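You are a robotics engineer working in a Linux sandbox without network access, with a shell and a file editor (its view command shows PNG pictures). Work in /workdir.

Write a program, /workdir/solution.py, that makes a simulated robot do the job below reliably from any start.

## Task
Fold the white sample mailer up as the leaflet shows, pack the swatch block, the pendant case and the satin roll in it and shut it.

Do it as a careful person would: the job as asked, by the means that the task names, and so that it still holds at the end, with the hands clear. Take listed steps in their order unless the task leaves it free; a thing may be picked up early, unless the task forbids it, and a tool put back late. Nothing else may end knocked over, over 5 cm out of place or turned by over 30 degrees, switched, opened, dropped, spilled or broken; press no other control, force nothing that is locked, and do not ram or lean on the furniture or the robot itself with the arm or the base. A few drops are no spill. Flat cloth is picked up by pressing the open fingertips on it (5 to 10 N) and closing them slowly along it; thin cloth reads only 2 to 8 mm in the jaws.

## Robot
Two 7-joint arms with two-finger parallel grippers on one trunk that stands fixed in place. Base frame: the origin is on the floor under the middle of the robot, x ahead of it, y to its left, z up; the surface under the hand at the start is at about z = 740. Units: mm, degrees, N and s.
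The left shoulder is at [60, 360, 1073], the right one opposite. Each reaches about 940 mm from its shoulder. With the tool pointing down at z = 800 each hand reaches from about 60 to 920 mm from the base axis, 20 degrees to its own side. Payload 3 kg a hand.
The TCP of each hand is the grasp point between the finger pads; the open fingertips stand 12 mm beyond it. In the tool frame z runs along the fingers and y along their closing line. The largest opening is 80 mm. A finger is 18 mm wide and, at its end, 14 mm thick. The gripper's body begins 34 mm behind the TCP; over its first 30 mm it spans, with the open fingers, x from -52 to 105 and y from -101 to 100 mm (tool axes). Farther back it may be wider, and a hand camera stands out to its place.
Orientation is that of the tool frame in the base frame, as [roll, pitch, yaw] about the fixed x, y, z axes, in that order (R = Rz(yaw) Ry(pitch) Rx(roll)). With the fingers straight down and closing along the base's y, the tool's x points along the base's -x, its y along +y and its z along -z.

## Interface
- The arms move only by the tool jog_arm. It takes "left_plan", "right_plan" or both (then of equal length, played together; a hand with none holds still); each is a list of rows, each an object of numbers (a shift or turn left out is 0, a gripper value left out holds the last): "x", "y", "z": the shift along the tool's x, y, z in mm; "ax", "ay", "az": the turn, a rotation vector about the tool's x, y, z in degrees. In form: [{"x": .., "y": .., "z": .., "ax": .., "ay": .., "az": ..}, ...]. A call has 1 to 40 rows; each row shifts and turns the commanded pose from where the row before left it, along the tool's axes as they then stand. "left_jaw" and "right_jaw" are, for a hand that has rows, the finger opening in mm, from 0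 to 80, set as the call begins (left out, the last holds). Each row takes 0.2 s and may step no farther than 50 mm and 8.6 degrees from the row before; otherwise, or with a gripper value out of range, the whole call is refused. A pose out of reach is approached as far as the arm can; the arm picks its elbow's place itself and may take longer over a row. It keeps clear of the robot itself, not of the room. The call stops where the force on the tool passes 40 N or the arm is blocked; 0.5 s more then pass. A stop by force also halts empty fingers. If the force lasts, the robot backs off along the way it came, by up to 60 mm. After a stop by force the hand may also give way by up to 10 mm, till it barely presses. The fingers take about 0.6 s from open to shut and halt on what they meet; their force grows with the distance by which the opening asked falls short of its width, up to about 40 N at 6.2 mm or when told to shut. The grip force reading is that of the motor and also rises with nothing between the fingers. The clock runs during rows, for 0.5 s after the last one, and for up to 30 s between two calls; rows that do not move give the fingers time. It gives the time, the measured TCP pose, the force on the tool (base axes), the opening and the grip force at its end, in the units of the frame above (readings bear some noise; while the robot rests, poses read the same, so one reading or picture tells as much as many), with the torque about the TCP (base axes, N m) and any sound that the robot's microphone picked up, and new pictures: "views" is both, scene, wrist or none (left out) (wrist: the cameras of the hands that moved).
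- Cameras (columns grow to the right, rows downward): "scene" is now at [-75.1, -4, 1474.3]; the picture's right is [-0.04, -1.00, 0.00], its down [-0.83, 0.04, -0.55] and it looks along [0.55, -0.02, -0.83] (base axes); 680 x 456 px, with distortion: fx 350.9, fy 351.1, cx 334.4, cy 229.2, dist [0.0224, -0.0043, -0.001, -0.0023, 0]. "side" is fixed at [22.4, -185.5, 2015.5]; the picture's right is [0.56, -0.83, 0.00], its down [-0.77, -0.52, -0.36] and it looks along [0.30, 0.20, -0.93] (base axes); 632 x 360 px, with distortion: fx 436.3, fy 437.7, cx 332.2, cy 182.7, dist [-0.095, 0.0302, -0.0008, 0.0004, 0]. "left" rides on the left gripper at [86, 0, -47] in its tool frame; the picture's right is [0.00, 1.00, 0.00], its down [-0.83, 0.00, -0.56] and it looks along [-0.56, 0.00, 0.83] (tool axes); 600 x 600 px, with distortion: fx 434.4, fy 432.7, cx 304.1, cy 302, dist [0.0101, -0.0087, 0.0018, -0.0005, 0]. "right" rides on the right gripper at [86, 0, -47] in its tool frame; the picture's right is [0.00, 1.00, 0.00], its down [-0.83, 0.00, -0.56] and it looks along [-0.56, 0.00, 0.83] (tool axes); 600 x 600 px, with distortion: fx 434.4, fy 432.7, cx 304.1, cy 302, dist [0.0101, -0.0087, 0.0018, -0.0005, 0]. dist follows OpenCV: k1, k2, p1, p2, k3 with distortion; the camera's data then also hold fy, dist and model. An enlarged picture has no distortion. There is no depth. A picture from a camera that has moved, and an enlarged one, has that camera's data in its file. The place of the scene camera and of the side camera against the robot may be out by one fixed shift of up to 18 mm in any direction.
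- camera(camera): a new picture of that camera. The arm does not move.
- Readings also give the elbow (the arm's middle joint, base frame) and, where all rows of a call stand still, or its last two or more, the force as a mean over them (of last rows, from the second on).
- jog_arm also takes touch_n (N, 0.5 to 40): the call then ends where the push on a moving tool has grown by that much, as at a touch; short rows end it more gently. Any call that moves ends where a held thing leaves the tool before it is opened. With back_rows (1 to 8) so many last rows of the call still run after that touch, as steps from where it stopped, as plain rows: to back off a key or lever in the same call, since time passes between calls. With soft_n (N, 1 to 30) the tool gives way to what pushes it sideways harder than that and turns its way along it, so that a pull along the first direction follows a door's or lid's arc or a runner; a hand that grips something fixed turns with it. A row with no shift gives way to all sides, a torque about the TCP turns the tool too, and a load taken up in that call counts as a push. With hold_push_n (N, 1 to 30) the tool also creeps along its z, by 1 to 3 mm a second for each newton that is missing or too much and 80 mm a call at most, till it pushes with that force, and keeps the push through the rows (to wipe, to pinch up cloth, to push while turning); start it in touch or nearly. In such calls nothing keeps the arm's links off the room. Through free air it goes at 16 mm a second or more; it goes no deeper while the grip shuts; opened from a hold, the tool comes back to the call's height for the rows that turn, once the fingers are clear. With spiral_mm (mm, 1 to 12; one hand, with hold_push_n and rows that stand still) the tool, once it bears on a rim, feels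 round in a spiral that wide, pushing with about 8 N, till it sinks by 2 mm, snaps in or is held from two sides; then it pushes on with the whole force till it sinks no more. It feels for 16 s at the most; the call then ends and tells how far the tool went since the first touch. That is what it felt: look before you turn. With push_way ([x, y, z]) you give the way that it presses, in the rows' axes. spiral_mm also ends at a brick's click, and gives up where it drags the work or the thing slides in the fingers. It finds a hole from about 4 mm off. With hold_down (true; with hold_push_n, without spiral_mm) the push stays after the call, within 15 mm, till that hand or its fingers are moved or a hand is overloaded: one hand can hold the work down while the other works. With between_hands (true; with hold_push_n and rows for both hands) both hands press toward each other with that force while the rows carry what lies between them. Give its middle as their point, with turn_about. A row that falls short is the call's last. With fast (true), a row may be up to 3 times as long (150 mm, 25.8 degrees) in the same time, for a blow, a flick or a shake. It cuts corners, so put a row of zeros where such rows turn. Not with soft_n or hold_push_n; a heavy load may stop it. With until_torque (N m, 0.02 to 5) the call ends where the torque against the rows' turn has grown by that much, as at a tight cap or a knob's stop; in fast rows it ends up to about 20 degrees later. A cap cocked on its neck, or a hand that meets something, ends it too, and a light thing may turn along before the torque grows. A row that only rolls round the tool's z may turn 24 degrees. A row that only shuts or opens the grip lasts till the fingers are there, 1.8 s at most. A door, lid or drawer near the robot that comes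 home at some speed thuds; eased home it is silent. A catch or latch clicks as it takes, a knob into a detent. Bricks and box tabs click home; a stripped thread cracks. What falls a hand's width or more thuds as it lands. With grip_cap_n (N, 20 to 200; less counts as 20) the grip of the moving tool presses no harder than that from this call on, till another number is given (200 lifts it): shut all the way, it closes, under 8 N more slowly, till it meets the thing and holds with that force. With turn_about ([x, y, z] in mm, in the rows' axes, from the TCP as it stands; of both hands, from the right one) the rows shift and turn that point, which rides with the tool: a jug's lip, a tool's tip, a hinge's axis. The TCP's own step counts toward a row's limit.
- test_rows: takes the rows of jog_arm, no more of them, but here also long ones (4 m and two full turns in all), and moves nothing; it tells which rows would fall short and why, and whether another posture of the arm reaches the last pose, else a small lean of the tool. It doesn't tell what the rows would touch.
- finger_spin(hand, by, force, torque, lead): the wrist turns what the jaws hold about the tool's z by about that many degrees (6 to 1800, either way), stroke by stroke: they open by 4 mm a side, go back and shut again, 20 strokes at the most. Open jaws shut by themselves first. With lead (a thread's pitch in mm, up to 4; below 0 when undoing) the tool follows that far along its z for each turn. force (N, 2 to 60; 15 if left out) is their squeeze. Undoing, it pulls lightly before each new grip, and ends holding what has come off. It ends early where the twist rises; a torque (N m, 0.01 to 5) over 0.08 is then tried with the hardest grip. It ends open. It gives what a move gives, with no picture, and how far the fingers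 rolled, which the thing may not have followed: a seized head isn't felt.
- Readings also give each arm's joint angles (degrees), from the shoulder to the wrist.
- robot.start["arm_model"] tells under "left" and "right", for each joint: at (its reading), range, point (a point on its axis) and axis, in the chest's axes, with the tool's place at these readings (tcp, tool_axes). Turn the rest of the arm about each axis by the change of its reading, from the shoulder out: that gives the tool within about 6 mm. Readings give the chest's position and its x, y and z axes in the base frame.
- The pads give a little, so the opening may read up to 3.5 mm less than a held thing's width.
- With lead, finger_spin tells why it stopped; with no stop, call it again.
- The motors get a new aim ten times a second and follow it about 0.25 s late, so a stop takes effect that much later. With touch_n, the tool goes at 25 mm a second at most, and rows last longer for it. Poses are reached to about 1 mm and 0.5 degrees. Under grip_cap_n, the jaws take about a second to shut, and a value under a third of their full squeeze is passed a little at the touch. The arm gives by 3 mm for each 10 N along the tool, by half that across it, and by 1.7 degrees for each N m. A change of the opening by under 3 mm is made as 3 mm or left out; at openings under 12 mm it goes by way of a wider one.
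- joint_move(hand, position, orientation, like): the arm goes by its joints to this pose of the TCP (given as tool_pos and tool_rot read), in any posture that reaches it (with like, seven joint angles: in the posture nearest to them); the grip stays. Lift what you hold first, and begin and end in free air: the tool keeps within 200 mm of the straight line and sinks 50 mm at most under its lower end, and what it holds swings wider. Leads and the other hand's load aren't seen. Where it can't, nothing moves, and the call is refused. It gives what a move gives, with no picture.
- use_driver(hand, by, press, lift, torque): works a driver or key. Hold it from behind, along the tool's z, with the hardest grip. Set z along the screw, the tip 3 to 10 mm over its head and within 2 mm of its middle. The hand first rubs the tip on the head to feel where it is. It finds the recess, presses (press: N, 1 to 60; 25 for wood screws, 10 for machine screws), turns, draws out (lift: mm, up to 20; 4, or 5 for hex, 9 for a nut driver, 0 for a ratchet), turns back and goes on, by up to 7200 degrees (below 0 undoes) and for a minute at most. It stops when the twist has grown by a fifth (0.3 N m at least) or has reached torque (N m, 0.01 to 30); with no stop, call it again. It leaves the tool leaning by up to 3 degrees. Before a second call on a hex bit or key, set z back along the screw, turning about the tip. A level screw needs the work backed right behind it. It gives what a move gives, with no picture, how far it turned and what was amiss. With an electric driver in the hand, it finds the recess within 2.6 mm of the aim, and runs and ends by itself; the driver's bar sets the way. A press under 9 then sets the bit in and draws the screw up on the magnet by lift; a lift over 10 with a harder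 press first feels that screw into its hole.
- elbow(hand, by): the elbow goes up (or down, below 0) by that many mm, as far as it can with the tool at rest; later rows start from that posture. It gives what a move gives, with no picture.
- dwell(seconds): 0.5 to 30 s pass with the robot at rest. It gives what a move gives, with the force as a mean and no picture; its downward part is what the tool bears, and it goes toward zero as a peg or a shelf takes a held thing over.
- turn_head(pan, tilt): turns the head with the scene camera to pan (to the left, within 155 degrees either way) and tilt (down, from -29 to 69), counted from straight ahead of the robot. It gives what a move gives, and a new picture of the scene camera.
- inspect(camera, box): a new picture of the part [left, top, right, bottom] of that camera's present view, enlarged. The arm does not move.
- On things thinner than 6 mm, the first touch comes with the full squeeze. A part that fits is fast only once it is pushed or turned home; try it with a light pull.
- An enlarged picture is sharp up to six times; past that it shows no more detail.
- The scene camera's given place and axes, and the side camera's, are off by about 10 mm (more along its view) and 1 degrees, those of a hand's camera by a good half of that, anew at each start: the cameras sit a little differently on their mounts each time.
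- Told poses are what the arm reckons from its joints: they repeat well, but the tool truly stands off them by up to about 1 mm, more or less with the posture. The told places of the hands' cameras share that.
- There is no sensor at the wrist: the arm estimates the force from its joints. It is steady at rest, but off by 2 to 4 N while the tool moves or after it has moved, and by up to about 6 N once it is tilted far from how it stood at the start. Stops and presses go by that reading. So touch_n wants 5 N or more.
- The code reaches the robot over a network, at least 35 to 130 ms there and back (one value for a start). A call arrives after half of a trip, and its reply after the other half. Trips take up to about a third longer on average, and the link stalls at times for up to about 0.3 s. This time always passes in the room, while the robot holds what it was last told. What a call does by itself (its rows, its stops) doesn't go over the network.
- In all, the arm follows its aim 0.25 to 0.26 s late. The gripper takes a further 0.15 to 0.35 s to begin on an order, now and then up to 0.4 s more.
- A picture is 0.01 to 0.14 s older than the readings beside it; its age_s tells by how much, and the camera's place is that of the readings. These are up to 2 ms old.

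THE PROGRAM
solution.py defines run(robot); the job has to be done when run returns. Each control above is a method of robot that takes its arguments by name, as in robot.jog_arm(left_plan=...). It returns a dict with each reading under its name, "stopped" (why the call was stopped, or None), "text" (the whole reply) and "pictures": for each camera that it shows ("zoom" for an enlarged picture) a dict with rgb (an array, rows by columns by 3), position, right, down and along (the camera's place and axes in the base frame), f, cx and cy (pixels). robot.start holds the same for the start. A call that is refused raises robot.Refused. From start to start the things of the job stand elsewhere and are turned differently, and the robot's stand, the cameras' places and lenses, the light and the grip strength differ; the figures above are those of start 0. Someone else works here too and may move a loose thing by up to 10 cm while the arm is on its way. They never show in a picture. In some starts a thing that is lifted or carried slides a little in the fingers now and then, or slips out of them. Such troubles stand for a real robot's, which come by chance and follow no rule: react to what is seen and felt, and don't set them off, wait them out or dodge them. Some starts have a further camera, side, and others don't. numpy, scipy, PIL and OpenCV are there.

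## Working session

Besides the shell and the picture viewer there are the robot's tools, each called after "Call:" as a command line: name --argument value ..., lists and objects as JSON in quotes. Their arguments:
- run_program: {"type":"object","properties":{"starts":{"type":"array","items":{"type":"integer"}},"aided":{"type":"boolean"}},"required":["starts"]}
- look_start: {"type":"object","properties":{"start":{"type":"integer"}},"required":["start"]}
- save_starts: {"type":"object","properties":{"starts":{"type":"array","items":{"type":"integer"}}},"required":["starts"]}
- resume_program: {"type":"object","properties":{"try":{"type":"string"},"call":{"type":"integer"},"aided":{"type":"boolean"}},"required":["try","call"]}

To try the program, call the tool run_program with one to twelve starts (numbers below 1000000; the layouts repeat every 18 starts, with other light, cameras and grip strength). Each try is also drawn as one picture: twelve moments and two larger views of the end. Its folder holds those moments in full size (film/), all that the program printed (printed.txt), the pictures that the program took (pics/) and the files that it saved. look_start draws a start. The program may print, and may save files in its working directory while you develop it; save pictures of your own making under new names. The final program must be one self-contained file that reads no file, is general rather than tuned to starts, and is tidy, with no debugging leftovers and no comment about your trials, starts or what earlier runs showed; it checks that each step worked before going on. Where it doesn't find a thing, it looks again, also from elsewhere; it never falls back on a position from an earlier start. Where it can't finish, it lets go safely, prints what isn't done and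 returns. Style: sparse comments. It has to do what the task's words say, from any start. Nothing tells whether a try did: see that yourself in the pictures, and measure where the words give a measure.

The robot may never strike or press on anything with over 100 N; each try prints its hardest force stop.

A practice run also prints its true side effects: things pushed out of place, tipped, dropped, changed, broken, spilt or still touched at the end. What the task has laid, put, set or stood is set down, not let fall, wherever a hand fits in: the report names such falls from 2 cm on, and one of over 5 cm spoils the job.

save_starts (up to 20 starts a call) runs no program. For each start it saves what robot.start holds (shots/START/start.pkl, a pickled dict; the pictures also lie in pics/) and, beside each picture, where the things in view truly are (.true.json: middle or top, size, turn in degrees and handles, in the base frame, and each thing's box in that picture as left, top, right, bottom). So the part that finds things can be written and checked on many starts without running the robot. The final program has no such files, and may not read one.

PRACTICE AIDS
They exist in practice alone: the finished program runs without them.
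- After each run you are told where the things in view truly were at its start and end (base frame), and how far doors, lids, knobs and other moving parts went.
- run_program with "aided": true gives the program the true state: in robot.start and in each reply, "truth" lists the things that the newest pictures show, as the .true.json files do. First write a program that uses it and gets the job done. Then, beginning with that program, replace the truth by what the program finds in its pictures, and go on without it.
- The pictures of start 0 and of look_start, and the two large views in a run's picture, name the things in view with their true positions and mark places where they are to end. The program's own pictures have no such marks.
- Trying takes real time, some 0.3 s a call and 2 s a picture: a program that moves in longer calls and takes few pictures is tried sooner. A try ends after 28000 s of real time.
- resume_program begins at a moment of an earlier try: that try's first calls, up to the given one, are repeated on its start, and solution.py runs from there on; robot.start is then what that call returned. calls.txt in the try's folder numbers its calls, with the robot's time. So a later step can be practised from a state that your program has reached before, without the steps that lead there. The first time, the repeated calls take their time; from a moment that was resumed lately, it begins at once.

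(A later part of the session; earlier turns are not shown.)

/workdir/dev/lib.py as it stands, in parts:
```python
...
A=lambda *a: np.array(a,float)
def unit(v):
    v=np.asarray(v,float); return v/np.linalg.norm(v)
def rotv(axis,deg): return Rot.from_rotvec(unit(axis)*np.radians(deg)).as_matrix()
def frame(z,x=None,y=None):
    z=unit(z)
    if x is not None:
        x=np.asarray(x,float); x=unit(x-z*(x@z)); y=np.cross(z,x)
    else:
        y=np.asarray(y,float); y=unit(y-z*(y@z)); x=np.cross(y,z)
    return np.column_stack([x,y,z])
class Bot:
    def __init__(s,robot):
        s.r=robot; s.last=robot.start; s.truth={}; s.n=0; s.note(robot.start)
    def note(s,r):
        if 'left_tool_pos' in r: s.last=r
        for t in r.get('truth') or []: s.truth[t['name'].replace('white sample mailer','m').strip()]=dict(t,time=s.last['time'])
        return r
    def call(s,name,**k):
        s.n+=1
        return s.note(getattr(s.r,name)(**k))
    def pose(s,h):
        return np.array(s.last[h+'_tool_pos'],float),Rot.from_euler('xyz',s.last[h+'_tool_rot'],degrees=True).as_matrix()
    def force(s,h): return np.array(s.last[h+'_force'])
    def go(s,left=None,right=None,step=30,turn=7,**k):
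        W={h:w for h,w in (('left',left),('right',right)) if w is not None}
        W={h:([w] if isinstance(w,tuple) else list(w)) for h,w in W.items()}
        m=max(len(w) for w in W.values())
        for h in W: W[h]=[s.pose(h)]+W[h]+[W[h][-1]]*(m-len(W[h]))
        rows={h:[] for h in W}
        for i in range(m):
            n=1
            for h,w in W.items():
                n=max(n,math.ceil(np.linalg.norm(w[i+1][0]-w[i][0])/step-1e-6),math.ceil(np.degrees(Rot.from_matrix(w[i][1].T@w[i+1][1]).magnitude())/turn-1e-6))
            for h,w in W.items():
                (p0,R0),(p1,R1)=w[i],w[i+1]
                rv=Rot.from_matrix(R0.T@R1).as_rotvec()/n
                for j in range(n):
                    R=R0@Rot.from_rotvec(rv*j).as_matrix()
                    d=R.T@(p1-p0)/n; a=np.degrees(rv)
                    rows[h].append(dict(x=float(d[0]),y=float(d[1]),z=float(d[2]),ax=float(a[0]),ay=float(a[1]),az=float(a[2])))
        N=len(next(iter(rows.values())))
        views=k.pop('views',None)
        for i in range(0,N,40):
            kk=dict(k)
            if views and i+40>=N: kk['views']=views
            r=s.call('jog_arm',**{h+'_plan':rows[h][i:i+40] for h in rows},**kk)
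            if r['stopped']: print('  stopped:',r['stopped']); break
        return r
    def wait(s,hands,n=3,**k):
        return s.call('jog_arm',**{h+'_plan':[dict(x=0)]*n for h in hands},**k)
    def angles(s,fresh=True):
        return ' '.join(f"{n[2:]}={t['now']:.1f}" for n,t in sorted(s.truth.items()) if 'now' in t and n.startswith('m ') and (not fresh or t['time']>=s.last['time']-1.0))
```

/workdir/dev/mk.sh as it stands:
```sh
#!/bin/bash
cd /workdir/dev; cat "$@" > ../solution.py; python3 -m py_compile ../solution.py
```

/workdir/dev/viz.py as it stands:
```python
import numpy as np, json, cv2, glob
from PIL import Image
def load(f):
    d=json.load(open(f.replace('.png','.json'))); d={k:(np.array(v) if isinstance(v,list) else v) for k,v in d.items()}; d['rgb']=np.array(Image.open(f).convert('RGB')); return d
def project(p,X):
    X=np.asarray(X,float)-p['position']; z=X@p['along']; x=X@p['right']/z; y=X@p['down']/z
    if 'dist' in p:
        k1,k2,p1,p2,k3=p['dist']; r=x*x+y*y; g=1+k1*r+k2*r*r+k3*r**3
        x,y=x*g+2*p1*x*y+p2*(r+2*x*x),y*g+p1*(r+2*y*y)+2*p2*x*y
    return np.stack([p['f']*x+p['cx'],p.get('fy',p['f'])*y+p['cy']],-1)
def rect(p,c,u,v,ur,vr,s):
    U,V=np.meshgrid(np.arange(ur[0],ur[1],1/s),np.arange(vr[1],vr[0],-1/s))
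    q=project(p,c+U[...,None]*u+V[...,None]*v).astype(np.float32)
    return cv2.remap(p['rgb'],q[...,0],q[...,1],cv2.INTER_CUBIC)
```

View /tmp/blank.png

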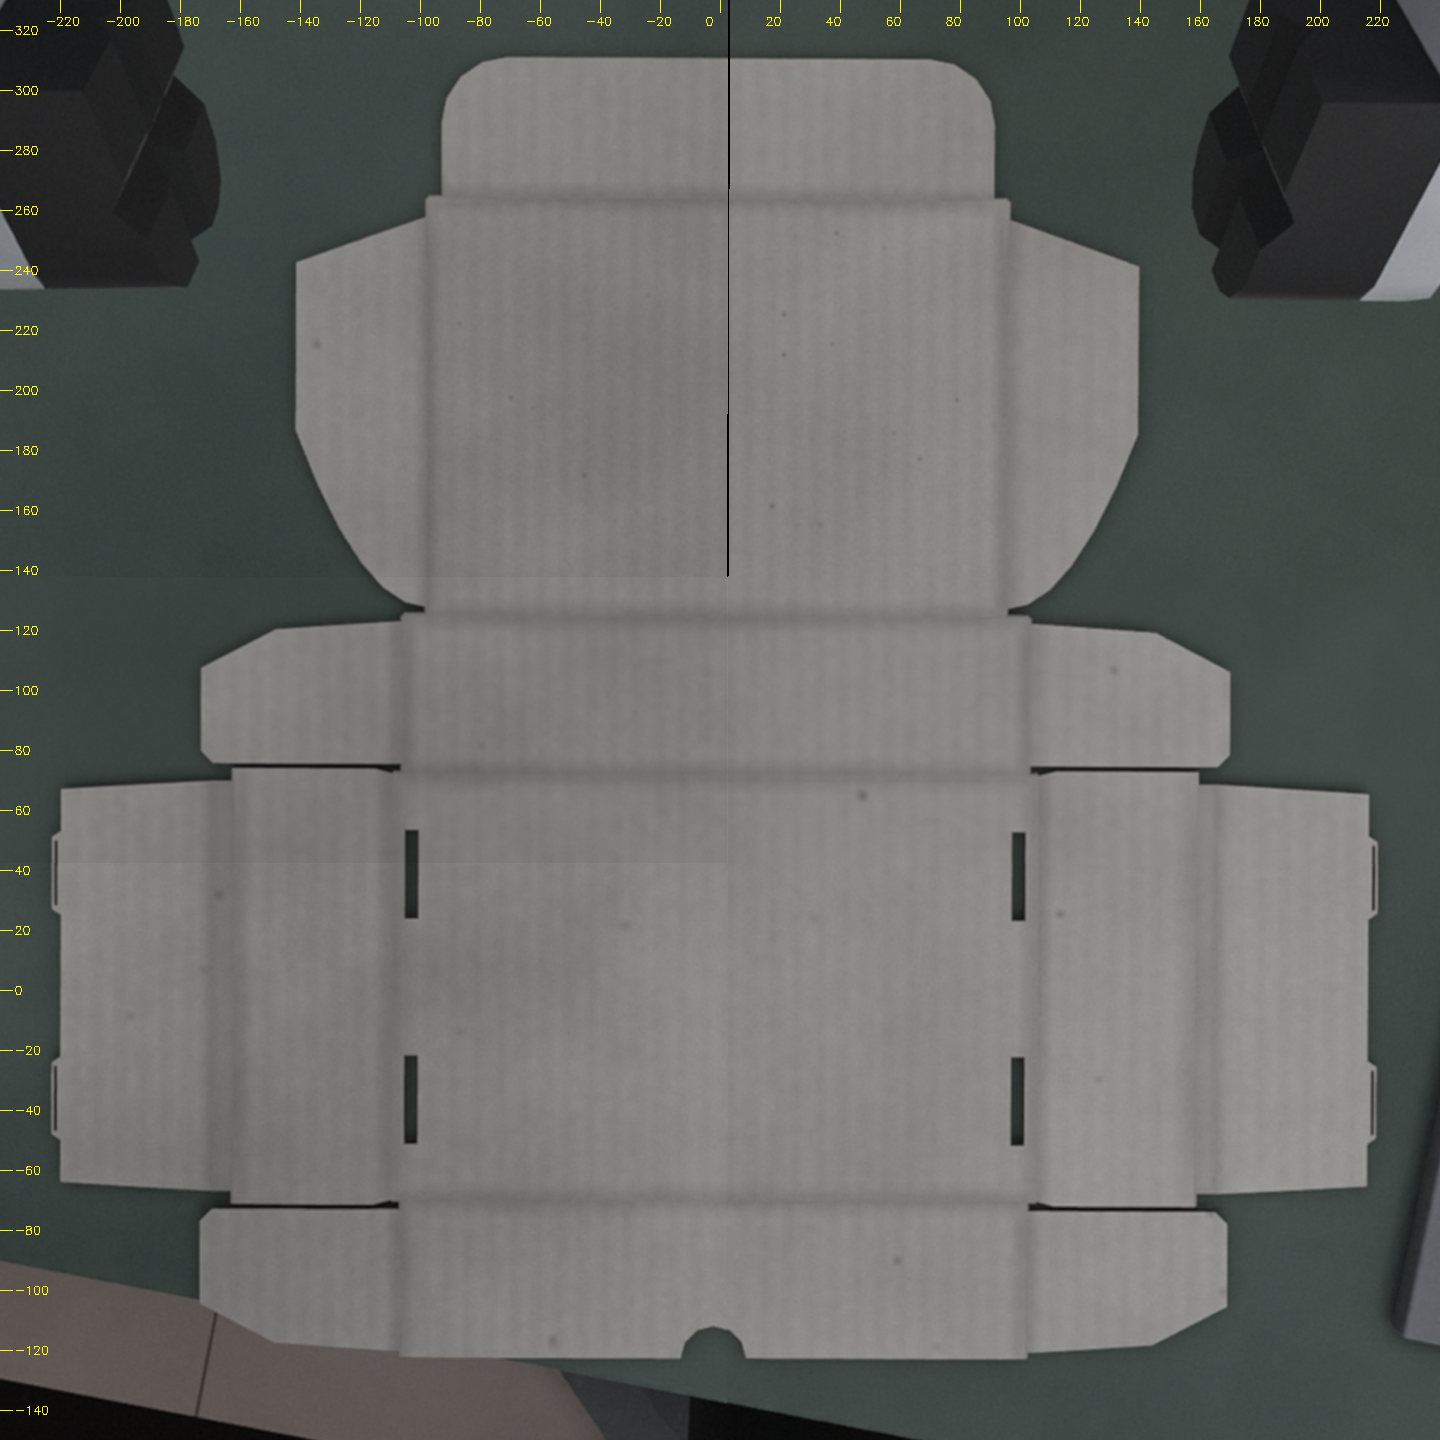

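```bash
cd /workdir/dev; cat > e2.py <<'E'
def proj(p,X):
    X=np.asarray(X,float)-p['position']; z=X@p['along']
    return A(p['f']*(X@p['right'])/z+p['cx'],p['f']*(X@p['down'])/z+p['cy'])
def run(robot):
    b=Bot(robot); w=A(0,0,1)
    b.go(right=(A(450,-450,1100),b.pose('right')[1]))
    P=A(380,20,1130)
    log=[]
    r=b.call('turn_head',pan=0,tilt=35); cam=r['pictures']['scene']
    d=unit(P-cam['position']); z=unit(np.cross(d,A(0,1,0))); z=z if z[2]<0 else -z
    def snap(hw):
        q=proj(cam,b.pose('left')[0]-b.pose('left')[1][:,2]*(hw-22)*1.0)
        b.call('inspect',camera='scene',box=[int(q[0]-hw*1.5),int(max(0,q[1]-hw)),int(q[0]+hw*1.5),int(q[1]+hw)])
        log.append((b.n,b.pose('left')[0].tolist(),b.pose('left')[1].tolist(),b.last['left_finger_gap']))
    b.go(left=(P,frame(z=z,x=d*-1)),left_jaw=40); snap(38); snap(110)
    b.go(left=(P,frame(z=z,x=d*-1)),left_jaw=0); b.wait(['left'],5); snap(38)
    b.go(left=(P,frame(z=z,y=d)),left_jaw=0); snap(38); snap(110)
    json.dump(log,open('log.json','w'))
E
./mk.sh lib.py e2.py
```

```text
(no output)
```

Call:
run_program --starts '[6]'

```text
start 6: the program ran to its end; ended at 12 s after 11 calls; force stops 0; side effects: none; picture: runs/004_start6/film.png
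truly, at the start (base frame, mm): white sample mailer middle [379.0, 141.0, 741.0], turned -79.0 degrees; swatch block middle [524.0, -168.0, 758.0], turned -88.0 degrees; white sample mailer inside top [383.0, 142.0, 743.0], turned -79.0 degrees; pendant case middle [439.0, -167.0, 758.0], turned -95.0 degrees; satin roll middle [354.0, -166.0, 758.0], turned -91.0 degrees; white sample mailer back wall middle [475.0, 159.0, 741.0], turned to -0.0 degrees (shut 90.0, open 0.0); white sample mailer lid middle [570.0, 178.0, 741.0], turned to 0.0 degrees (shut 90.0, open 0.0); white sample mailer left back ear middle [448.0, 294.0, 741.0], turned to 0.0 degrees (shut 90.0, open 0.0); sample board middle [439.0, -167.0, 744.0], turned -91.0 degrees; white sample mailer left lid wing middle [551.0, 293.0, 741.0], turned to 0.0 degrees (shut 90.0, open 0.0); white sample mailer left outer wall middle [353.0, 274.0, 741.0], turned to 0.0 degrees (shut 90.0, open 0.0); mailing box lid middle [787.0, -341.0, 900.0], turned to 25.6 degrees (shut 0.0, open 125.0); white sample mailer right back ear middle [500.0, 25.0, 741.0], turned to 0.0 degrees (shut 90.0, open 0.0); white sample mailer right lid wing middle [595.0, 64.0, 741.0], turned to 0.0 degrees (shut 90.0, open 0.0); white sample mailer left wall top middle [348.0, 303.0, 741.0], turned to 0.0 degrees (shut 90.0, open 0.0); white sample mailer tuck flap middle [661.0, 195.0, 741.0], turned to 0.0 degrees (shut 90.0, open 0.0)
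truly, at the end (base frame, mm): white sample mailer middle [379.0, 141.0, 741.0], turned -79.0 degrees; swatch block middle [524.0, -168.0, 758.0], turned -88.0 degrees; white sample mailer inside top [383.0, 142.0, 743.0], turned -79.0 degrees; pendant case middle [439.0, -167.0, 758.0], turned -95.0 degrees; satin roll middle [354.0, -166.0, 758.0], turned -91.0 degrees; white sample mailer right outer wall middle [404.0, 8.0, 741.0], turned to 0.0 degrees (shut 90.0, open 0.0); white sample mailer right wall top middle [410.0, -21.0, 741.0], turned to 0.0 degrees (shut 90.0, open 0.0); white sample mailer right front ear middle [309.0, -12.0, 741.0], turned to -0.0 degrees (shut 90.0, open 0.0); white sample mailer right inner wall middle [415.0, -50.0, 741.0], turned to 0.0 degrees (shut 90.0, open 0.0); white sample mailer right back ear middle [500.0, 25.0, 741.0], turned to 0.0 degrees (shut 90.0, open 0.0); mailing box lid middle [787.0, -341.0, 900.0], turned to 25.6 degrees (shut 0.0, open 125.0); white sample mailer front wall middle [283.0, 123.0, 741.0], turned to 0.0 degrees (shut 90.0, open 0.0); white sample mailer back wall middle [475.0, 159.0, 741.0], turned to -0.0 degrees (shut 90.0, open 0.0); sample board middle [439.0, -167.0, 744.0], turned -91.0 degrees; white sample mailer right lid wing middle [595.0, 64.0, 741.0], turned to 0.0 degrees (shut 90.0, open 0.0)
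truly, parts that move: white sample mailer back wall turns from 90 (shut) to 0 (open) degrees: -0 at the start, -0 to -0 on the way, -0 at the end; white sample mailer lid turns from 90 (shut) to 0 (open) degrees: 0 at the start, 0 to 0 on the way, 0 at the end; white sample mailer left back ear turns from 90 (shut) to 0 (open) degrees: 0 at the start, 0 to 0 on the way, 0 at the end; white sample mailer left lid wing turns from 90 (shut) to 0 (open) degrees: 0 at the start, 0 to 0 on the way, 0 at the end; white sample mailer left outer wall turns from 90 (shut) to 0 (open) degrees: 0 at the start, 0 to 0 on the way, 0 at the end; mailing box lid turns from 0 (shut) to 125 (open) degrees: 25.6 at the start, 25.6 to 25.6 on the way, 25.6 at the end; white sample mailer right back ear turns from 90 (shut) to 0 (open) degrees: 0 at the start, 0 to 0 on the way, 0 at the end; white sample mailer right lid wing turns from 90 (shut) to 0 (open) degrees: 0 at the start, 0 to 0 on the way, 0 at the end
```

```bash
cd /workdir/dev; python3 - <<'E'
from viz import *
log=json.load(open('../runs/004_start6/log.json'))
fs=sorted(glob.glob('../runs/004_start6/pics/*zoom.png')); print(fs,[l[0] for l in log],[l[3] for l in log])
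out=[]
for f,(n,p,R,g),(ax,hw) in zip(fs,log,[(1,50),(1,140),(1,50),(0,50),(0,140)]):
    p=np.array(p);R=np.array(R);pic=load(f)
    s=300/hw; zr=(-25,2*hw*.8-25)
    im=rect(pic,p,R[:,ax],-R[:,2],(-hw,hw),zr,s).copy()
    st=10 if hw<100 else 20
    for x in range(-hw,hw,st):
        cv2.line(im,(int((x+hw)*s),0),(int((x+hw)*s),8),(255,255,0));cv2.putText(im,str(x),(int((x+hw)*s)-10,20),0,.35,(255,255,0))
    for y in range(-20,int(zr[1]),st):
        cv2.line(im,(0,int((zr[1]-y)*s)),(8,int((zr[1]-y)*s)),(255,255,0));cv2.putText(im,str(-y),(10,int((zr[1]-y)*s)+4),0,.35,(255,255,0))
    out.append(cv2.resize(im,(600,480)))
out.append(out[0]*0)
Image.fromarray(np.vstack([np.hstack([out[0],out[2],out[3]]),np.hstack([out[1],out[4],out[5]])])).save('/tmp/a.png')
E
```

```text
['../runs/004_start6/pics/004_zoom.png', '../runs/004_start6/pics/005_zoom.png', '../runs/004_start6/pics/009_zoom.png', '../runs/004_start6/pics/011_zoom.png', '../runs/004_start6/pics/012_zoom.png'] [4, 5, 8, 10, 11] [39.9, 39.9, 0.0, 0.0, 0.0]
```

View /tmp/a.png

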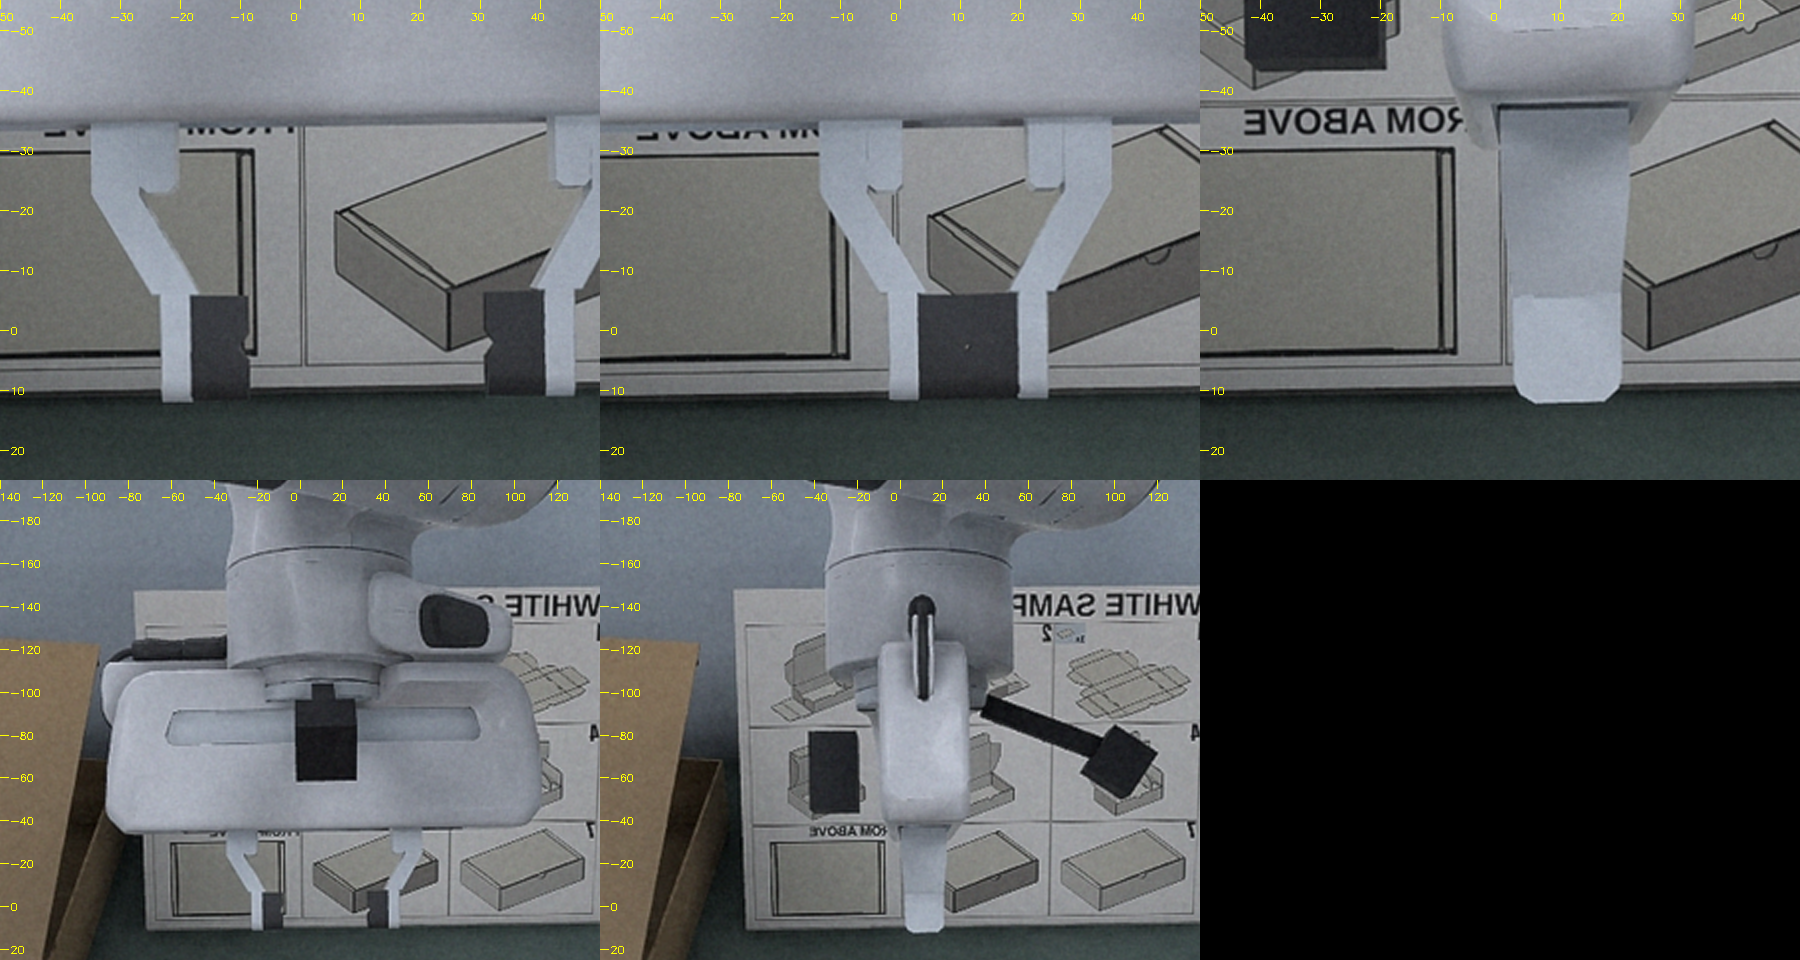

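```bash
cd /workdir/dev; cat >> lib.py <<'E'
class Box:
    def __init__(s,c,yaw,z=740.):
        a=np.radians(yaw); s.yaw=yaw; s.c=A(c[0],c[1],z); s.M=np.array([[np.cos(a),-np.sin(a),0],[np.sin(a),np.cos(a),0],[0,0,1]])
    def P(s,*p): return s.c+s.M@np.array(p if len(p)==3 else p[0],float)
    def inv(s,p): return s.M.T@(np.asarray(p,float)-s.c)
    def at(s,p,R,pt=(0,0,0)):
        R=s.M@R
        return (s.P(p)-R@np.array(pt,float),R)
def tbox(b):
    m=b.truth['m']; return Box(m['centre'],m['yaw'])
U,V,W=np.eye(3)
LOG=open('log.txt','w')
def log(*a): print(*a,file=LOG,flush=True)
def report(b,tag,views='scene'):
    if views: b.call('camera',camera=views)
    m=b.truth['m']
    log(b.n,tag,'|',b.angles(),'| m',m['centre'],m['yaw'],m['tilt'],'F',b.force('left'),b.force('right'))
def zoom(b,P,hw=60,camera='scene'):
    p=b.cam; X=np.asarray(P,float)-p['position']; z=X@p['along']
    q=A(p['f']*(X@p['right'])/z+p['cx'],p['f']*(X@p['down'])/z+p['cy'])
    return b.call('inspect',camera=camera,box=[int(max(0,q[0]-hw*1.5)),int(max(0,q[1]-hw)),int(min(679,q[0]+hw*1.5)),int(min(455,q[1]+hw))])
E
cat > e3.py <<'E'
def run(robot):
    b=Bot(robot); B=tbox(b); b.cam=robot.start['pictures']['scene']
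    RL=frame(z=-W+.25*U,x=-U)
    b.go(left=B.at((-85,40,120),RL,(0,0,12)),left_jaw=0)
    b.go(left=B.at((-85,40,12),RL,(0,0,12)))
    r=b.go(left=B.at((-85,40,-5),RL,(0,0,12)),touch_n=6,step=2)
    log('left touch',B.inv(b.pose('left')[0]),b.force('left'))
    b.wait(['left'],5,hold_push_n=14,hold_down=True); log('held',B.inv(b.pose('left')[0]),b.force('left'))
    R0=frame(z=-W,x=U)   # y = z cross x = -V
    R=rotv(U,4)@R0
    pt=(0,40,12); u=60
    b.go(right=B.at((u,-130,130),R,pt))
    b.go(right=B.at((u,-130,10),R,pt))
    b.go(right=B.at((u,-130,-5),R,pt),touch_n=6,step=2)
    p,Rr=b.pose('right'); q=B.inv(p+Rr@A(*pt)); log('right touch',q,b.force('right'))
    h=q[2]+1.2
    b.go(right=B.at((u,-130,h),R,pt)); log('up',b.force('right'))
    b.go(right=B.at((u,-118,h),R,pt),touch_n=5,step=1)
    p,Rr=b.pose('right'); q=B.inv(p+Rr@A(*pt)); log('edge touch',q,b.force('right'))
    rad=-q[1]-71.5-0.5
    arc=lambda a,r: B.at((u,-71.5-r*np.cos(np.radians(a)),h+r*np.sin(np.radians(a))),R,pt)
    b.go(right=[arc(a,rad) for a in np.arange(0,16,1.5)]); report(b,'15')
    zoom(b,B.P(0,-60,20))
    b.go(right=[arc(a,rad-(a-15)*.08) for a in np.arange(15,46,3)]); report(b,'45')
    zoom(b,B.P(0,-60,20))
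    b.go(right=[arc(a,rad-2.4-(a-45)*.3) for a in np.arange(45,91,5)]); report(b,'90')
    zoom(b,B.P(0,-60,20))
    for amax in (90,110,130,150):
        b.go(right=[arc(a,36) for a in np.arange(60,amax+1,5)]); report(b,f'push {amax}')
        b.go(right=[B.at((u,-72,45),R,pt),B.at((u,-125,50),R,pt)]); report(b,f'rel {amax}')
    b.call('dwell',seconds=20); report(b,'later')
E
./mk.sh lib.py e3.py
```

```text
(no output)
```

Call:
run_program --starts '[6]' --aided true

```text
start 6: the program ran to its end; ended at 67 s after 36 calls; force stops 0; side effects: sample mailer is still touched; picture: runs/005_start6/film.png
truly, at the start (base frame, mm): white sample mailer middle [379.0, 141.0, 741.0], turned -79.0 degrees; swatch block middle [524.0, -168.0, 758.0], turned -88.0 degrees; white sample mailer inside top [383.0, 142.0, 743.0], turned -79.0 degrees; pendant case middle [439.0, -167.0, 758.0], turned -95.0 degrees; satin roll middle [354.0, -166.0, 758.0], turned -91.0 degrees; white sample mailer back wall middle [475.0, 159.0, 741.0], turned to -0.0 degrees (shut 90.0, open 0.0); white sample mailer lid middle [570.0, 178.0, 741.0], turned to 0.0 degrees (shut 90.0, open 0.0); white sample mailer left back ear middle [448.0, 294.0, 741.0], turned to 0.0 degrees (shut 90.0, open 0.0); sample board middle [439.0, -167.0, 744.0], turned -91.0 degrees; white sample mailer left lid wing middle [551.0, 293.0, 741.0], turned to 0.0 degrees (shut 90.0, open 0.0); white sample mailer left outer wall middle [353.0, 274.0, 741.0], turned to 0.0 degrees (shut 90.0, open 0.0); mailing box lid middle [787.0, -341.0, 900.0], turned to 25.6 degrees (shut 0.0, open 125.0); white sample mailer right back ear middle [500.0, 25.0, 741.0], turned to 0.0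 degrees (shut 90.0, open 0.0); white sample mailer right lid wing middle [595.0, 64.0, 741.0], turned to 0.0 degrees (shut 90.0, open 0.0); white sample mailer left wall top middle [348.0, 303.0, 741.0], turned to 0.0 degrees (shut 90.0, open 0.0); white sample mailer tuck flap middle [661.0, 195.0, 741.0], turned to 0.0 degrees (shut 90.0, open 0.0)
truly, at the end (base frame, mm): white sample mailer middle [383.0, 140.0, 741.0], turned -77.0 degrees; swatch block middle [524.0, -168.0, 758.0], turned -88.0 degrees; white sample mailer inside top [387.0, 140.0, 743.0], turned -77.0 degrees; pendant case middle [439.0, -167.0, 758.0], turned -95.0 degrees; satin roll middle [354.0, -166.0, 758.0], turned -91.0 degrees; white sample mailer left outer wall middle [353.0, 271.0, 742.0], turned to 0.0 degrees (shut 90.0, open 0.0); white sample mailer left back ear middle [447.0, 295.0, 742.0], turned to 0.0 degrees (shut 90.0, open 0.0); white sample mailer front wall middle [288.0, 118.0, 742.0], turned to -0.0 degrees (shut 90.0, open 0.0); white sample mailer left wall top middle [346.0, 300.0, 742.0], turned to -0.0 degrees (shut 90.0, open 0.0); white sample mailer right front ear middle [320.0, -16.0, 742.0], turned to -0.0 degrees (shut 90.0, open 0.0); white sample mailer back wall middle [479.0, 162.0, 741.0], turned to 0.0 degrees (shut 90.0, open 0.0); white sample mailer left inner wall middle [340.0, 329.0, 742.0], turned to -0.0 degrees (shut 90.0, open 0.0); white sample mailer right outer wall middle [414.0, 8.0, 742.0], turned to -0.0 degrees (shut 90.0, open 0.0); white sample mailer left front ear middle [258.0, 251.0, 741.0], turned to 0.0 degrees (shut 90.0, open 0.0); white sample mailer right wall top middle [421.0, -21.0, 742.0], turned to -0.0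 degrees (shut 90.0, open 0.0); white sample mailer left lid wing middle [550.0, 298.0, 741.0], turned to 0.0 degrees (shut 90.0, open 0.0)
truly, parts that move: white sample mailer back wall turns from 90 (shut) to 0 (open) degrees: -0 at the start, -0 to -0 on the way, 0 at the end; white sample mailer lid turns from 90 (shut) to 0 (open) degrees: 0 at the start, 0 to 0 on the way, -0 at the end; white sample mailer left back ear turns from 90 (shut) to 0 (open) degrees: 0 at the start, 0 to 0 on the way, 0 at the end; white sample mailer left lid wing turns from 90 (shut) to 0 (open) degrees: 0 at the start, 0 to 0 on the way, 0 at the end; white sample mailer left outer wall turns from 90 (shut) to 0 (open) degrees: 0 at the start, 0 to 0 on the way, 0 at the end; mailing box lid turns from 0 (shut) to 125 (open) degrees: 25.6 at the start, 25.6 to 25.6 on the way, 25.6 at the end; white sample mailer right back ear turns from 90 (shut) to 0 (open) degrees: 0 at the start, 0 to 0 on the way, -0 at the end; white sample mailer right lid wing turns from 90 (shut) to 0 (open) degrees: 0 at the start, 0 to 0 on the way, 0 at the end
  stopped: stopped in row 6 (left hand): the force on the tool changed by as much as was asked; the commanded pose now lies on the row's line, as far along as the tool got
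  stopped: stopped in row 7 (right hand): the force on the tool changed by as much as was asked; the commanded pose now lies on the row's line, as far along as the tool got
```

```bash
cd /workdir; d=$(ls -d runs/* | tail -1); cat $d/log.txt
```

```text
left touch [-88.4  39.6  17.1] [-0.6  1.1  1.4]
held [-88.2  39.6  16.9] [-2.1  2.9 13.4]
right touch [  60.7 -130.     1.2] [-1.1 -0.6  1.6]
up [ 0.3 -1.3 -0.1]
edge touch [  60.  -118.5    2.7] [-1.8 -1.3  0.7]
11 15 | back wall=0.0 front wall=-0.0 left back ear=0.0 left front ear=0.0 left inner wall=-0.0 left lid wing=0.0 left outer wall=0.0 left wall top=-0.0 right front ear=-0.0 right outer wall=0.0 right wall top=0.0 | m [383.0, 140.0, 741.0] -77.0 0 F [ 0.2  0.5 12.9] [-0.2 -0.7 -0.5]
14 45 | back wall=0.0 front wall=-0.0 left back ear=0.0 left front ear=0.0 left inner wall=-0.0 left lid wing=0.0 left outer wall=0.0 left wall top=-0.0 right front ear=-0.0 right outer wall=0.0 right wall top=0.0 | m [383.0, 140.0, 741.0] -77.0 0 F [ 0.2  0.8 12.8] [ 0.4 -1.6 -0.6]
17 90 | back wall=0.0 front wall=-0.0 left back ear=0.0 left front ear=0.0 left inner wall=-0.0 left outer wall=0.0 left wall top=-0.0 right front ear=-0.0 right inner wall=-0.0 right outer wall=0.0 right wall top=0.0 | m [383.0, 140.0, 741.0] -77.0 0 F [-3.4  0.2 17. ] [-0.8 -1.4  1.3]
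20 push 90 | back wall=0.0 front wall=-0.0 left back ear=0.0 left front ear=0.0 left inner wall=-0.0 left outer wall=0.0 left wall top=-0.0 right front ear=-0.0 right inner wall=-0.0 right outer wall=0.0 right wall top=0.0 | m [383.0, 140.0, 741.0] -77.0 0 F [ 0.   0.6 13.1] [-0.9 -1.2  0.5]
22 rel 90 | back wall=0.0 front wall=-0.0 left back ear=0.0 left front ear=0.0 left inner wall=-0.0 left lid wing=0.0 left outer wall=0.0 left wall top=-0.0 right front ear=-0.0 right outer wall=0.0 right wall top=0.0 | m [383.0, 140.0, 741.0] -77.0 0 F [-2.9  0.7 16.5] [ 0.4 -0.8  0.3]
24 push 110 | back wall=0.0 front wall=-0.0 left back ear=0.0 left front ear=0.0 left inner wall=-0.0 left outer wall=0.0 left wall top=-0.0 right front ear=-0.0 right inner wall=-0.0 right outer wall=0.0 right wall top=0.0 | m [383.0, 140.0, 741.0] -77.0 0 F [ 0.2  0.8 12.9] [-0.5 -0.6  0.4]
26 rel 110 | back wall=0.0 front wall=-0.0 left back ear=0.0 left front ear=0.0 left inner wall=-0.0 left lid wing=0.0 left outer wall=0.0 left wall top=-0.0 right front ear=-0.0 right outer wall=0.0 right wall top=-0.0 | m [383.0, 140.0, 741.0] -77.0 0 F [-2.   0.7 13.2] [ 0.9 -2.2  0.4]
28 push 130 | back wall=0.0 front wall=-0.0 left back ear=0.0 left inner wall=-0.0 left outer wall=0.0 left wall top=-0.0 right back ear=-0.0 right front ear=-0.0 right inner wall=-0.0 right outer wall=0.0 right wall top=-0.0 | m [383.0, 140.0, 741.0] -77.0 0 F [-2.7  0.8 14.2] [-0.9 -1.7  0.3]
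30 rel 130 | back wall=0.0 front wall=-0.0 left back ear=0.0 left front ear=0.0 left inner wall=-0.0 left lid wing=0.0 left outer wall=0.0 left wall top=-0.0 right front ear=-0.0 right outer wall=0.0 right wall top=-0.0 | m [383.0, 140.0, 741.0] -77.0 0 F [-2.1  1.2 13.8] [ 1.5 -1.2  0.9]
32 push 150 | back wall=0.0 front wall=-0.0 left back ear=0.0 left inner wall=-0.0 left outer wall=0.0 left wall top=-0.0 right back ear=-0.0 right front ear=-0.0 right inner wall=-0.0 right outer wall=0.0 right wall top=-0.0 | m [383.0, 140.0, 741.0] -77.0 0 F [ 0.   0.6 12.9] [ 0.4 -1.7  1. ]
34 rel 150 | back wall=0.0 front wall=-0.0 left back ear=0.0 left front ear=0.0 left inner wall=-0.0 left lid wing=0.0 left outer wall=0.0 left wall top=-0.0 right front ear=-0.0 right outer wall=0.0 right wall top=-0.0 | m [383.0, 140.0, 741.0] -77.0 0 F [-2.6  1.7 17.2] [ 1.4  0.2 -0.7]
36 later | back wall=0.0 front wall=-0.0 left back ear=0.0 left front ear=0.0 left inner wall=-0.0 left lid wing=0.0 left outer wall=0.0 left wall top=-0.0 right front ear=-0.0 right outer wall=-0.0 right wall top=-0.0 | m [383.0, 140.0, 741.0] -77.0 0 F [ 0.1  0.8 12.8] [0.2 0.4 0.4]
```

```bash
cd /workdir/dev; python3 - <<'E'
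s=open('lib.py').read()
s=s.replace("""print('  stopped:',r['stopped']); break""","""log('  stopped:',r['stopped'][:90]); break""")
s=s.replace("""return ' '.join(f"{n[2:]}={t['now']:.1f}" for n,t in sorted(s.truth.items()) if 'now' in t and n.startswith('m ') and (not fresh or t['time']>=s.last['time']-1.0))""",
"""return ' '.join(f"{SH[n[2:]]}={t['now']:.0f}" for n,t in sorted(s.truth.items()) if 'now' in t and n.startswith('m ') and abs(t['now'])>.6 and (not fresh or t['time']>=s.last['time']-.5))""")
s=s.replace("class Bot:","""SH={'back wall':'B','front wall':'F','lid':'lid','tuck flap':'tuck'}
for a,c in (('left','L'),('right','R')):
    SH.update({a+' back ear':c+'be',a+' front ear':c+'fe',a+' outer wall':c+'o',a+' wall top':c+'t',a+' inner wall':c+'i',a+' lid wing':c+'w'})
class Bot:""")
open('lib.py','w').write(s)
s=open('e3.py').read()
s=s.replace("RL=frame(z=-W+.25*U,x=-U)","RL=frame(z=-W-.45*V,x=V)\n    b.go(right=(A(450,-330,1050),b.pose('right')[1]))\n    b.go(left=B.at((0,55,200),frame(z=-W,x=U)*1 if 0 else frame(z=-W,x=-U)))")
s=s.replace("(-85,40,","(0,55,").replace("left_jaw=0","left_jaw=80").replace("u=60","u=25").replace("h=q[2]+1.2","h=q[2]+.4")
s=s.replace("hold_push_n=14","hold_push_n=20")
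open('e3.py','w').write(s)
E
./mk.sh lib.py e3.py
```

```text
(no output)
```

Call:
run_program --starts '[6]' --aided true

```text
start 6: the program ran to its end; ended at 81 s after 41 calls; force stops 0; side effects: sample mailer is still touched; picture: runs/006_start6/film.png
truly, at the start (base frame, mm): white sample mailer middle [379.0, 141.0, 741.0], turned -79.0 degrees; swatch block middle [524.0, -168.0, 758.0], turned -88.0 degrees; white sample mailer inside top [383.0, 142.0, 743.0], turned -79.0 degrees; pendant case middle [439.0, -167.0, 758.0], turned -95.0 degrees; satin roll middle [354.0, -166.0, 758.0], turned -91.0 degrees; white sample mailer back wall middle [475.0, 159.0, 741.0], turned to -0.0 degrees (shut 90.0, open 0.0); white sample mailer lid middle [570.0, 178.0, 741.0], turned to 0.0 degrees (shut 90.0, open 0.0); white sample mailer left back ear middle [448.0, 294.0, 741.0], turned to 0.0 degrees (shut 90.0, open 0.0); sample board middle [439.0, -167.0, 744.0], turned -91.0 degrees; white sample mailer left lid wing middle [551.0, 293.0, 741.0], turned to 0.0 degrees (shut 90.0, open 0.0); white sample mailer left outer wall middle [353.0, 274.0, 741.0], turned to 0.0 degrees (shut 90.0, open 0.0); mailing box lid middle [787.0, -341.0, 900.0], turned to 25.6 degrees (shut 0.0, open 125.0); white sample mailer right back ear middle [500.0, 25.0, 741.0], turned to 0.0 degrees (shut 90.0, open 0.0); white sample mailer right lid wing middle [595.0, 64.0, 741.0], turned to 0.0 degrees (shut 90.0, open 0.0); white sample mailer left wall top middle [348.0, 303.0, 741.0], turned to 0.0 degrees (shut 90.0, open 0.0); white sample mailer tuck flap middle [661.0, 195.0, 741.0], turned to 0.0 degrees (shut 90.0, open 0.0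)
truly, at the end (base frame, mm): white sample mailer middle [378.0, 140.0, 741.0], turned -79.0 degrees; swatch block middle [524.0, -168.0, 758.0], turned -88.0 degrees; white sample mailer inside top [382.0, 141.0, 743.0], turned -79.0 degrees; pendant case middle [439.0, -167.0, 758.0], turned -95.0 degrees; satin roll middle [354.0, -166.0, 758.0], turned -91.0 degrees; white sample mailer back wall middle [475.0, 159.0, 741.0], turned to 0.0 degrees (shut 90.0, open 0.0); white sample mailer lid middle [569.0, 177.0, 741.0], turned to -0.0 degrees (shut 90.0, open 0.0); white sample mailer right back ear middle [499.0, 24.0, 741.0], turned to 0.0 degrees (shut 90.0, open 0.0); white sample mailer left back ear middle [447.0, 293.0, 742.0], turned to 0.0 degrees (shut 90.0, open 0.0); white sample mailer right outer wall middle [404.0, 8.0, 742.0], turned to 0.0 degrees (shut 90.0, open 0.0); white sample mailer left outer wall middle [353.0, 273.0, 742.0], turned to 0.0 degrees (shut 90.0, open 0.0); white sample mailer front wall middle [282.0, 122.0, 742.0], turned to -0.0 degrees (shut 90.0, open 0.0); white sample mailer right front ear middle [309.0, -13.0, 742.0], turned to -0.0 degrees (shut 90.0, open 0.0); white sample mailer right wall top middle [409.0, -22.0, 742.0], turned to -0.0 degrees (shut 90.0, open 0.0); white sample mailer left wall top middle [347.0, 302.0, 742.0], turned to -0.0 degrees (shut 90.0, open 0.0); white sample mailer right lid wing middle [594.0, 63.0, 741.0], turned to -0.0 degrees (shut 90.0, open 0.0)
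truly, parts that move: white sample mailer back wall turns from 90 (shut) to 0 (open) degrees: -0 at the start, -0 to -0 on the way, 0 at the end; white sample mailer lid turns from 90 (shut) to 0 (open) degrees: 0 at the start, 0 to 0 on the way, -0 at the end; white sample mailer left back ear turns from 90 (shut) to 0 (open) degrees: 0 at the start, 0 to 0 on the way, 0 at the end; white sample mailer left lid wing turns from 90 (shut) to 0 (open) degrees: 0 at the start, 0 to 0 on the way, 0 at the end; white sample mailer left outer wall turns from 90 (shut) to 0 (open) degrees: 0 at the start, 0 to 0 on the way, 0 at the end; mailing box lid turns from 0 (shut) to 125 (open) degrees: 25.6 at the start, 25.6 to 25.6 on the way, 25.6 at the end; white sample mailer right back ear turns from 90 (shut) to 0 (open) degrees: 0 at the start, 0 to 0 on the way, 0 at the end; white sample mailer right lid wing turns from 90 (shut) to 0 (open) degrees: 0 at the start, 0 to 0 on the way, -0 at the end
```

```bash
cd /workdir; d=$(ls -d runs/* | tail -1); cat $d/log.txt
```

```text
  stopped: stopped in row 4 (left hand): the force on the tool changed by as much as was asked; the c
left touch [ 0.  60.4 17.5] [-0.4  0.4  2.2]
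held [ 0.1 60.3 17.2] [ 1.3  5.1 22.9]
right touch [  80.2 -118.5  153.5] [ 0.8 -0.9  0.3]
up [ 0.8 -0.9  0.2]
edge touch [  80.2 -118.5  153.5] [ 0.8 -0.9  0.3]
16 15 |  | m [378.0, 140.0, 741.0] -79.0 0 F [ 1.5  3.5 20.1] [ 0.9 -0.9  0.3]
19 45 |  | m [378.0, 140.0, 741.0] -79.0 0 F [ 1.5  3.5 20.1] [ 0.9 -1.   0.4]
22 90 |  | m [378.0, 140.0, 741.0] -79.0 0 F [ 1.5  3.4 20.1] [ 0.9 -0.9  0.2]
25 push 90 |  | m [378.0, 140.0, 741.0] -79.0 0 F [ 1.6  3.4 20.1] [ 0.8 -0.8  0.2]
27 rel 90 |  | m [378.0, 140.0, 741.0] -79.0 0 F [ 1.5  3.4 20. ] [ 0.9 -0.8  0.2]
29 push 110 |  | m [378.0, 140.0, 741.0] -79.0 0 F [ 1.5  3.4 20.1] [ 1.  -0.9  0.2]
31 rel 110 |  | m [378.0, 140.0, 741.0] -79.0 0 F [ 1.4  3.3 20.1] [ 0.9 -0.8  0.2]
33 push 130 |  | m [378.0, 140.0, 741.0] -79.0 0 F [ 1.5  3.3 20.1] [ 0.9 -0.8  0.2]
35 rel 130 |  | m [378.0, 140.0, 741.0] -79.0 0 F [ 1.5  3.3 20.1] [ 0.9 -0.8  0.3]
37 push 150 |  | m [378.0, 140.0, 741.0] -79.0 0 F [ 1.4  3.2 20.1] [ 0.9 -0.8  0.2]
39 rel 150 |  | m [378.0, 140.0, 741.0] -79.0 0 F [ 1.4  3.2 20.1] [ 0.9 -0.9  0.2]
41 later |  | m [378.0, 140.0, 741.0] -79.0 0 F [ 1.3  2.8 20.2] [ 1.  -0.8  0.2]
```

View /workdir/runs/006_start6/film.png

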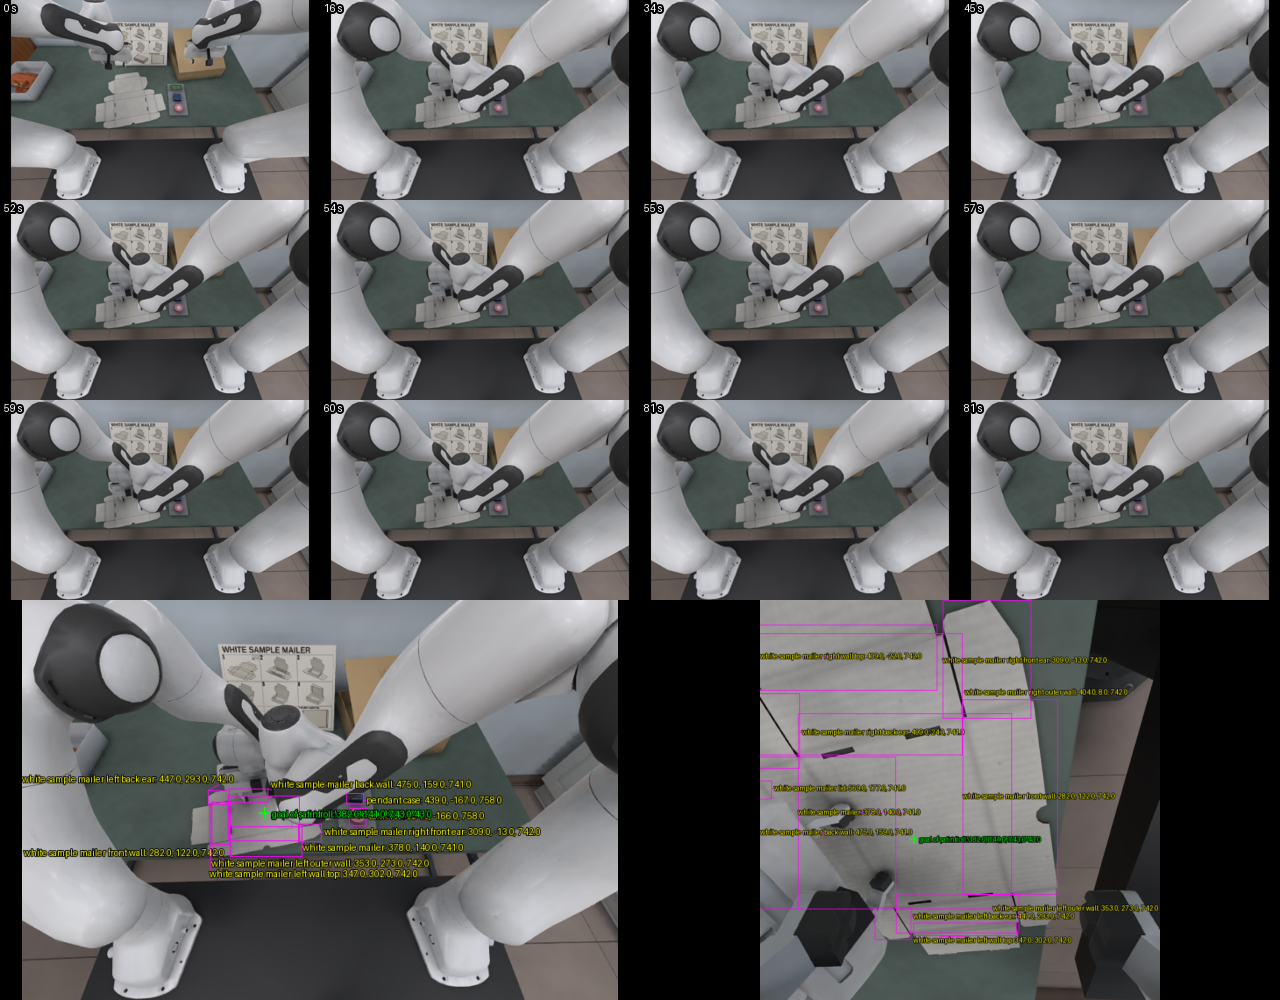

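```bash
cd /workdir/dev; python3 - <<'E'
s=open('lib.py').read()
s=s.replace("""            if r['stopped']: log('  stopped:',r['stopped'][:90]); break
        return r""","""            if r['stopped']: log('  stopped:',r['stopped'][:90]); break
        for h,w in W.items():
            e=np.linalg.norm(s.pose(h)[0]-w[-1][0])
            if e>4 and not r['stopped']:
                log('  SHORT',h,round(e,1),[l for l in r['text'].split('\\n') if ': [' not in l and '_' not in l.split(':')[0]])
                if e>25: raise RuntimeError('short')
        if 'sound' in r['text'] or 'heard' in r['text']: log('  SOUND',s.n,[l for l in r['text'].split('\\n') if 'sound' in l or 'heard' in l])
        return r""")
open('lib.py','w').write(s)
s=open('e3.py').read()
s=s.replace("RL=frame(z=-W-.45*V,x=V)","RL=frame(z=-W+.35*U,x=-U)").replace("(0,55,200)","(0,190,200)").replace("(0,55,","(0,180,").replace("u=25","u=22")
open('e3.py','w').write(s)
E
./mk.sh lib.py e3.py
```

```text
(no output)
```

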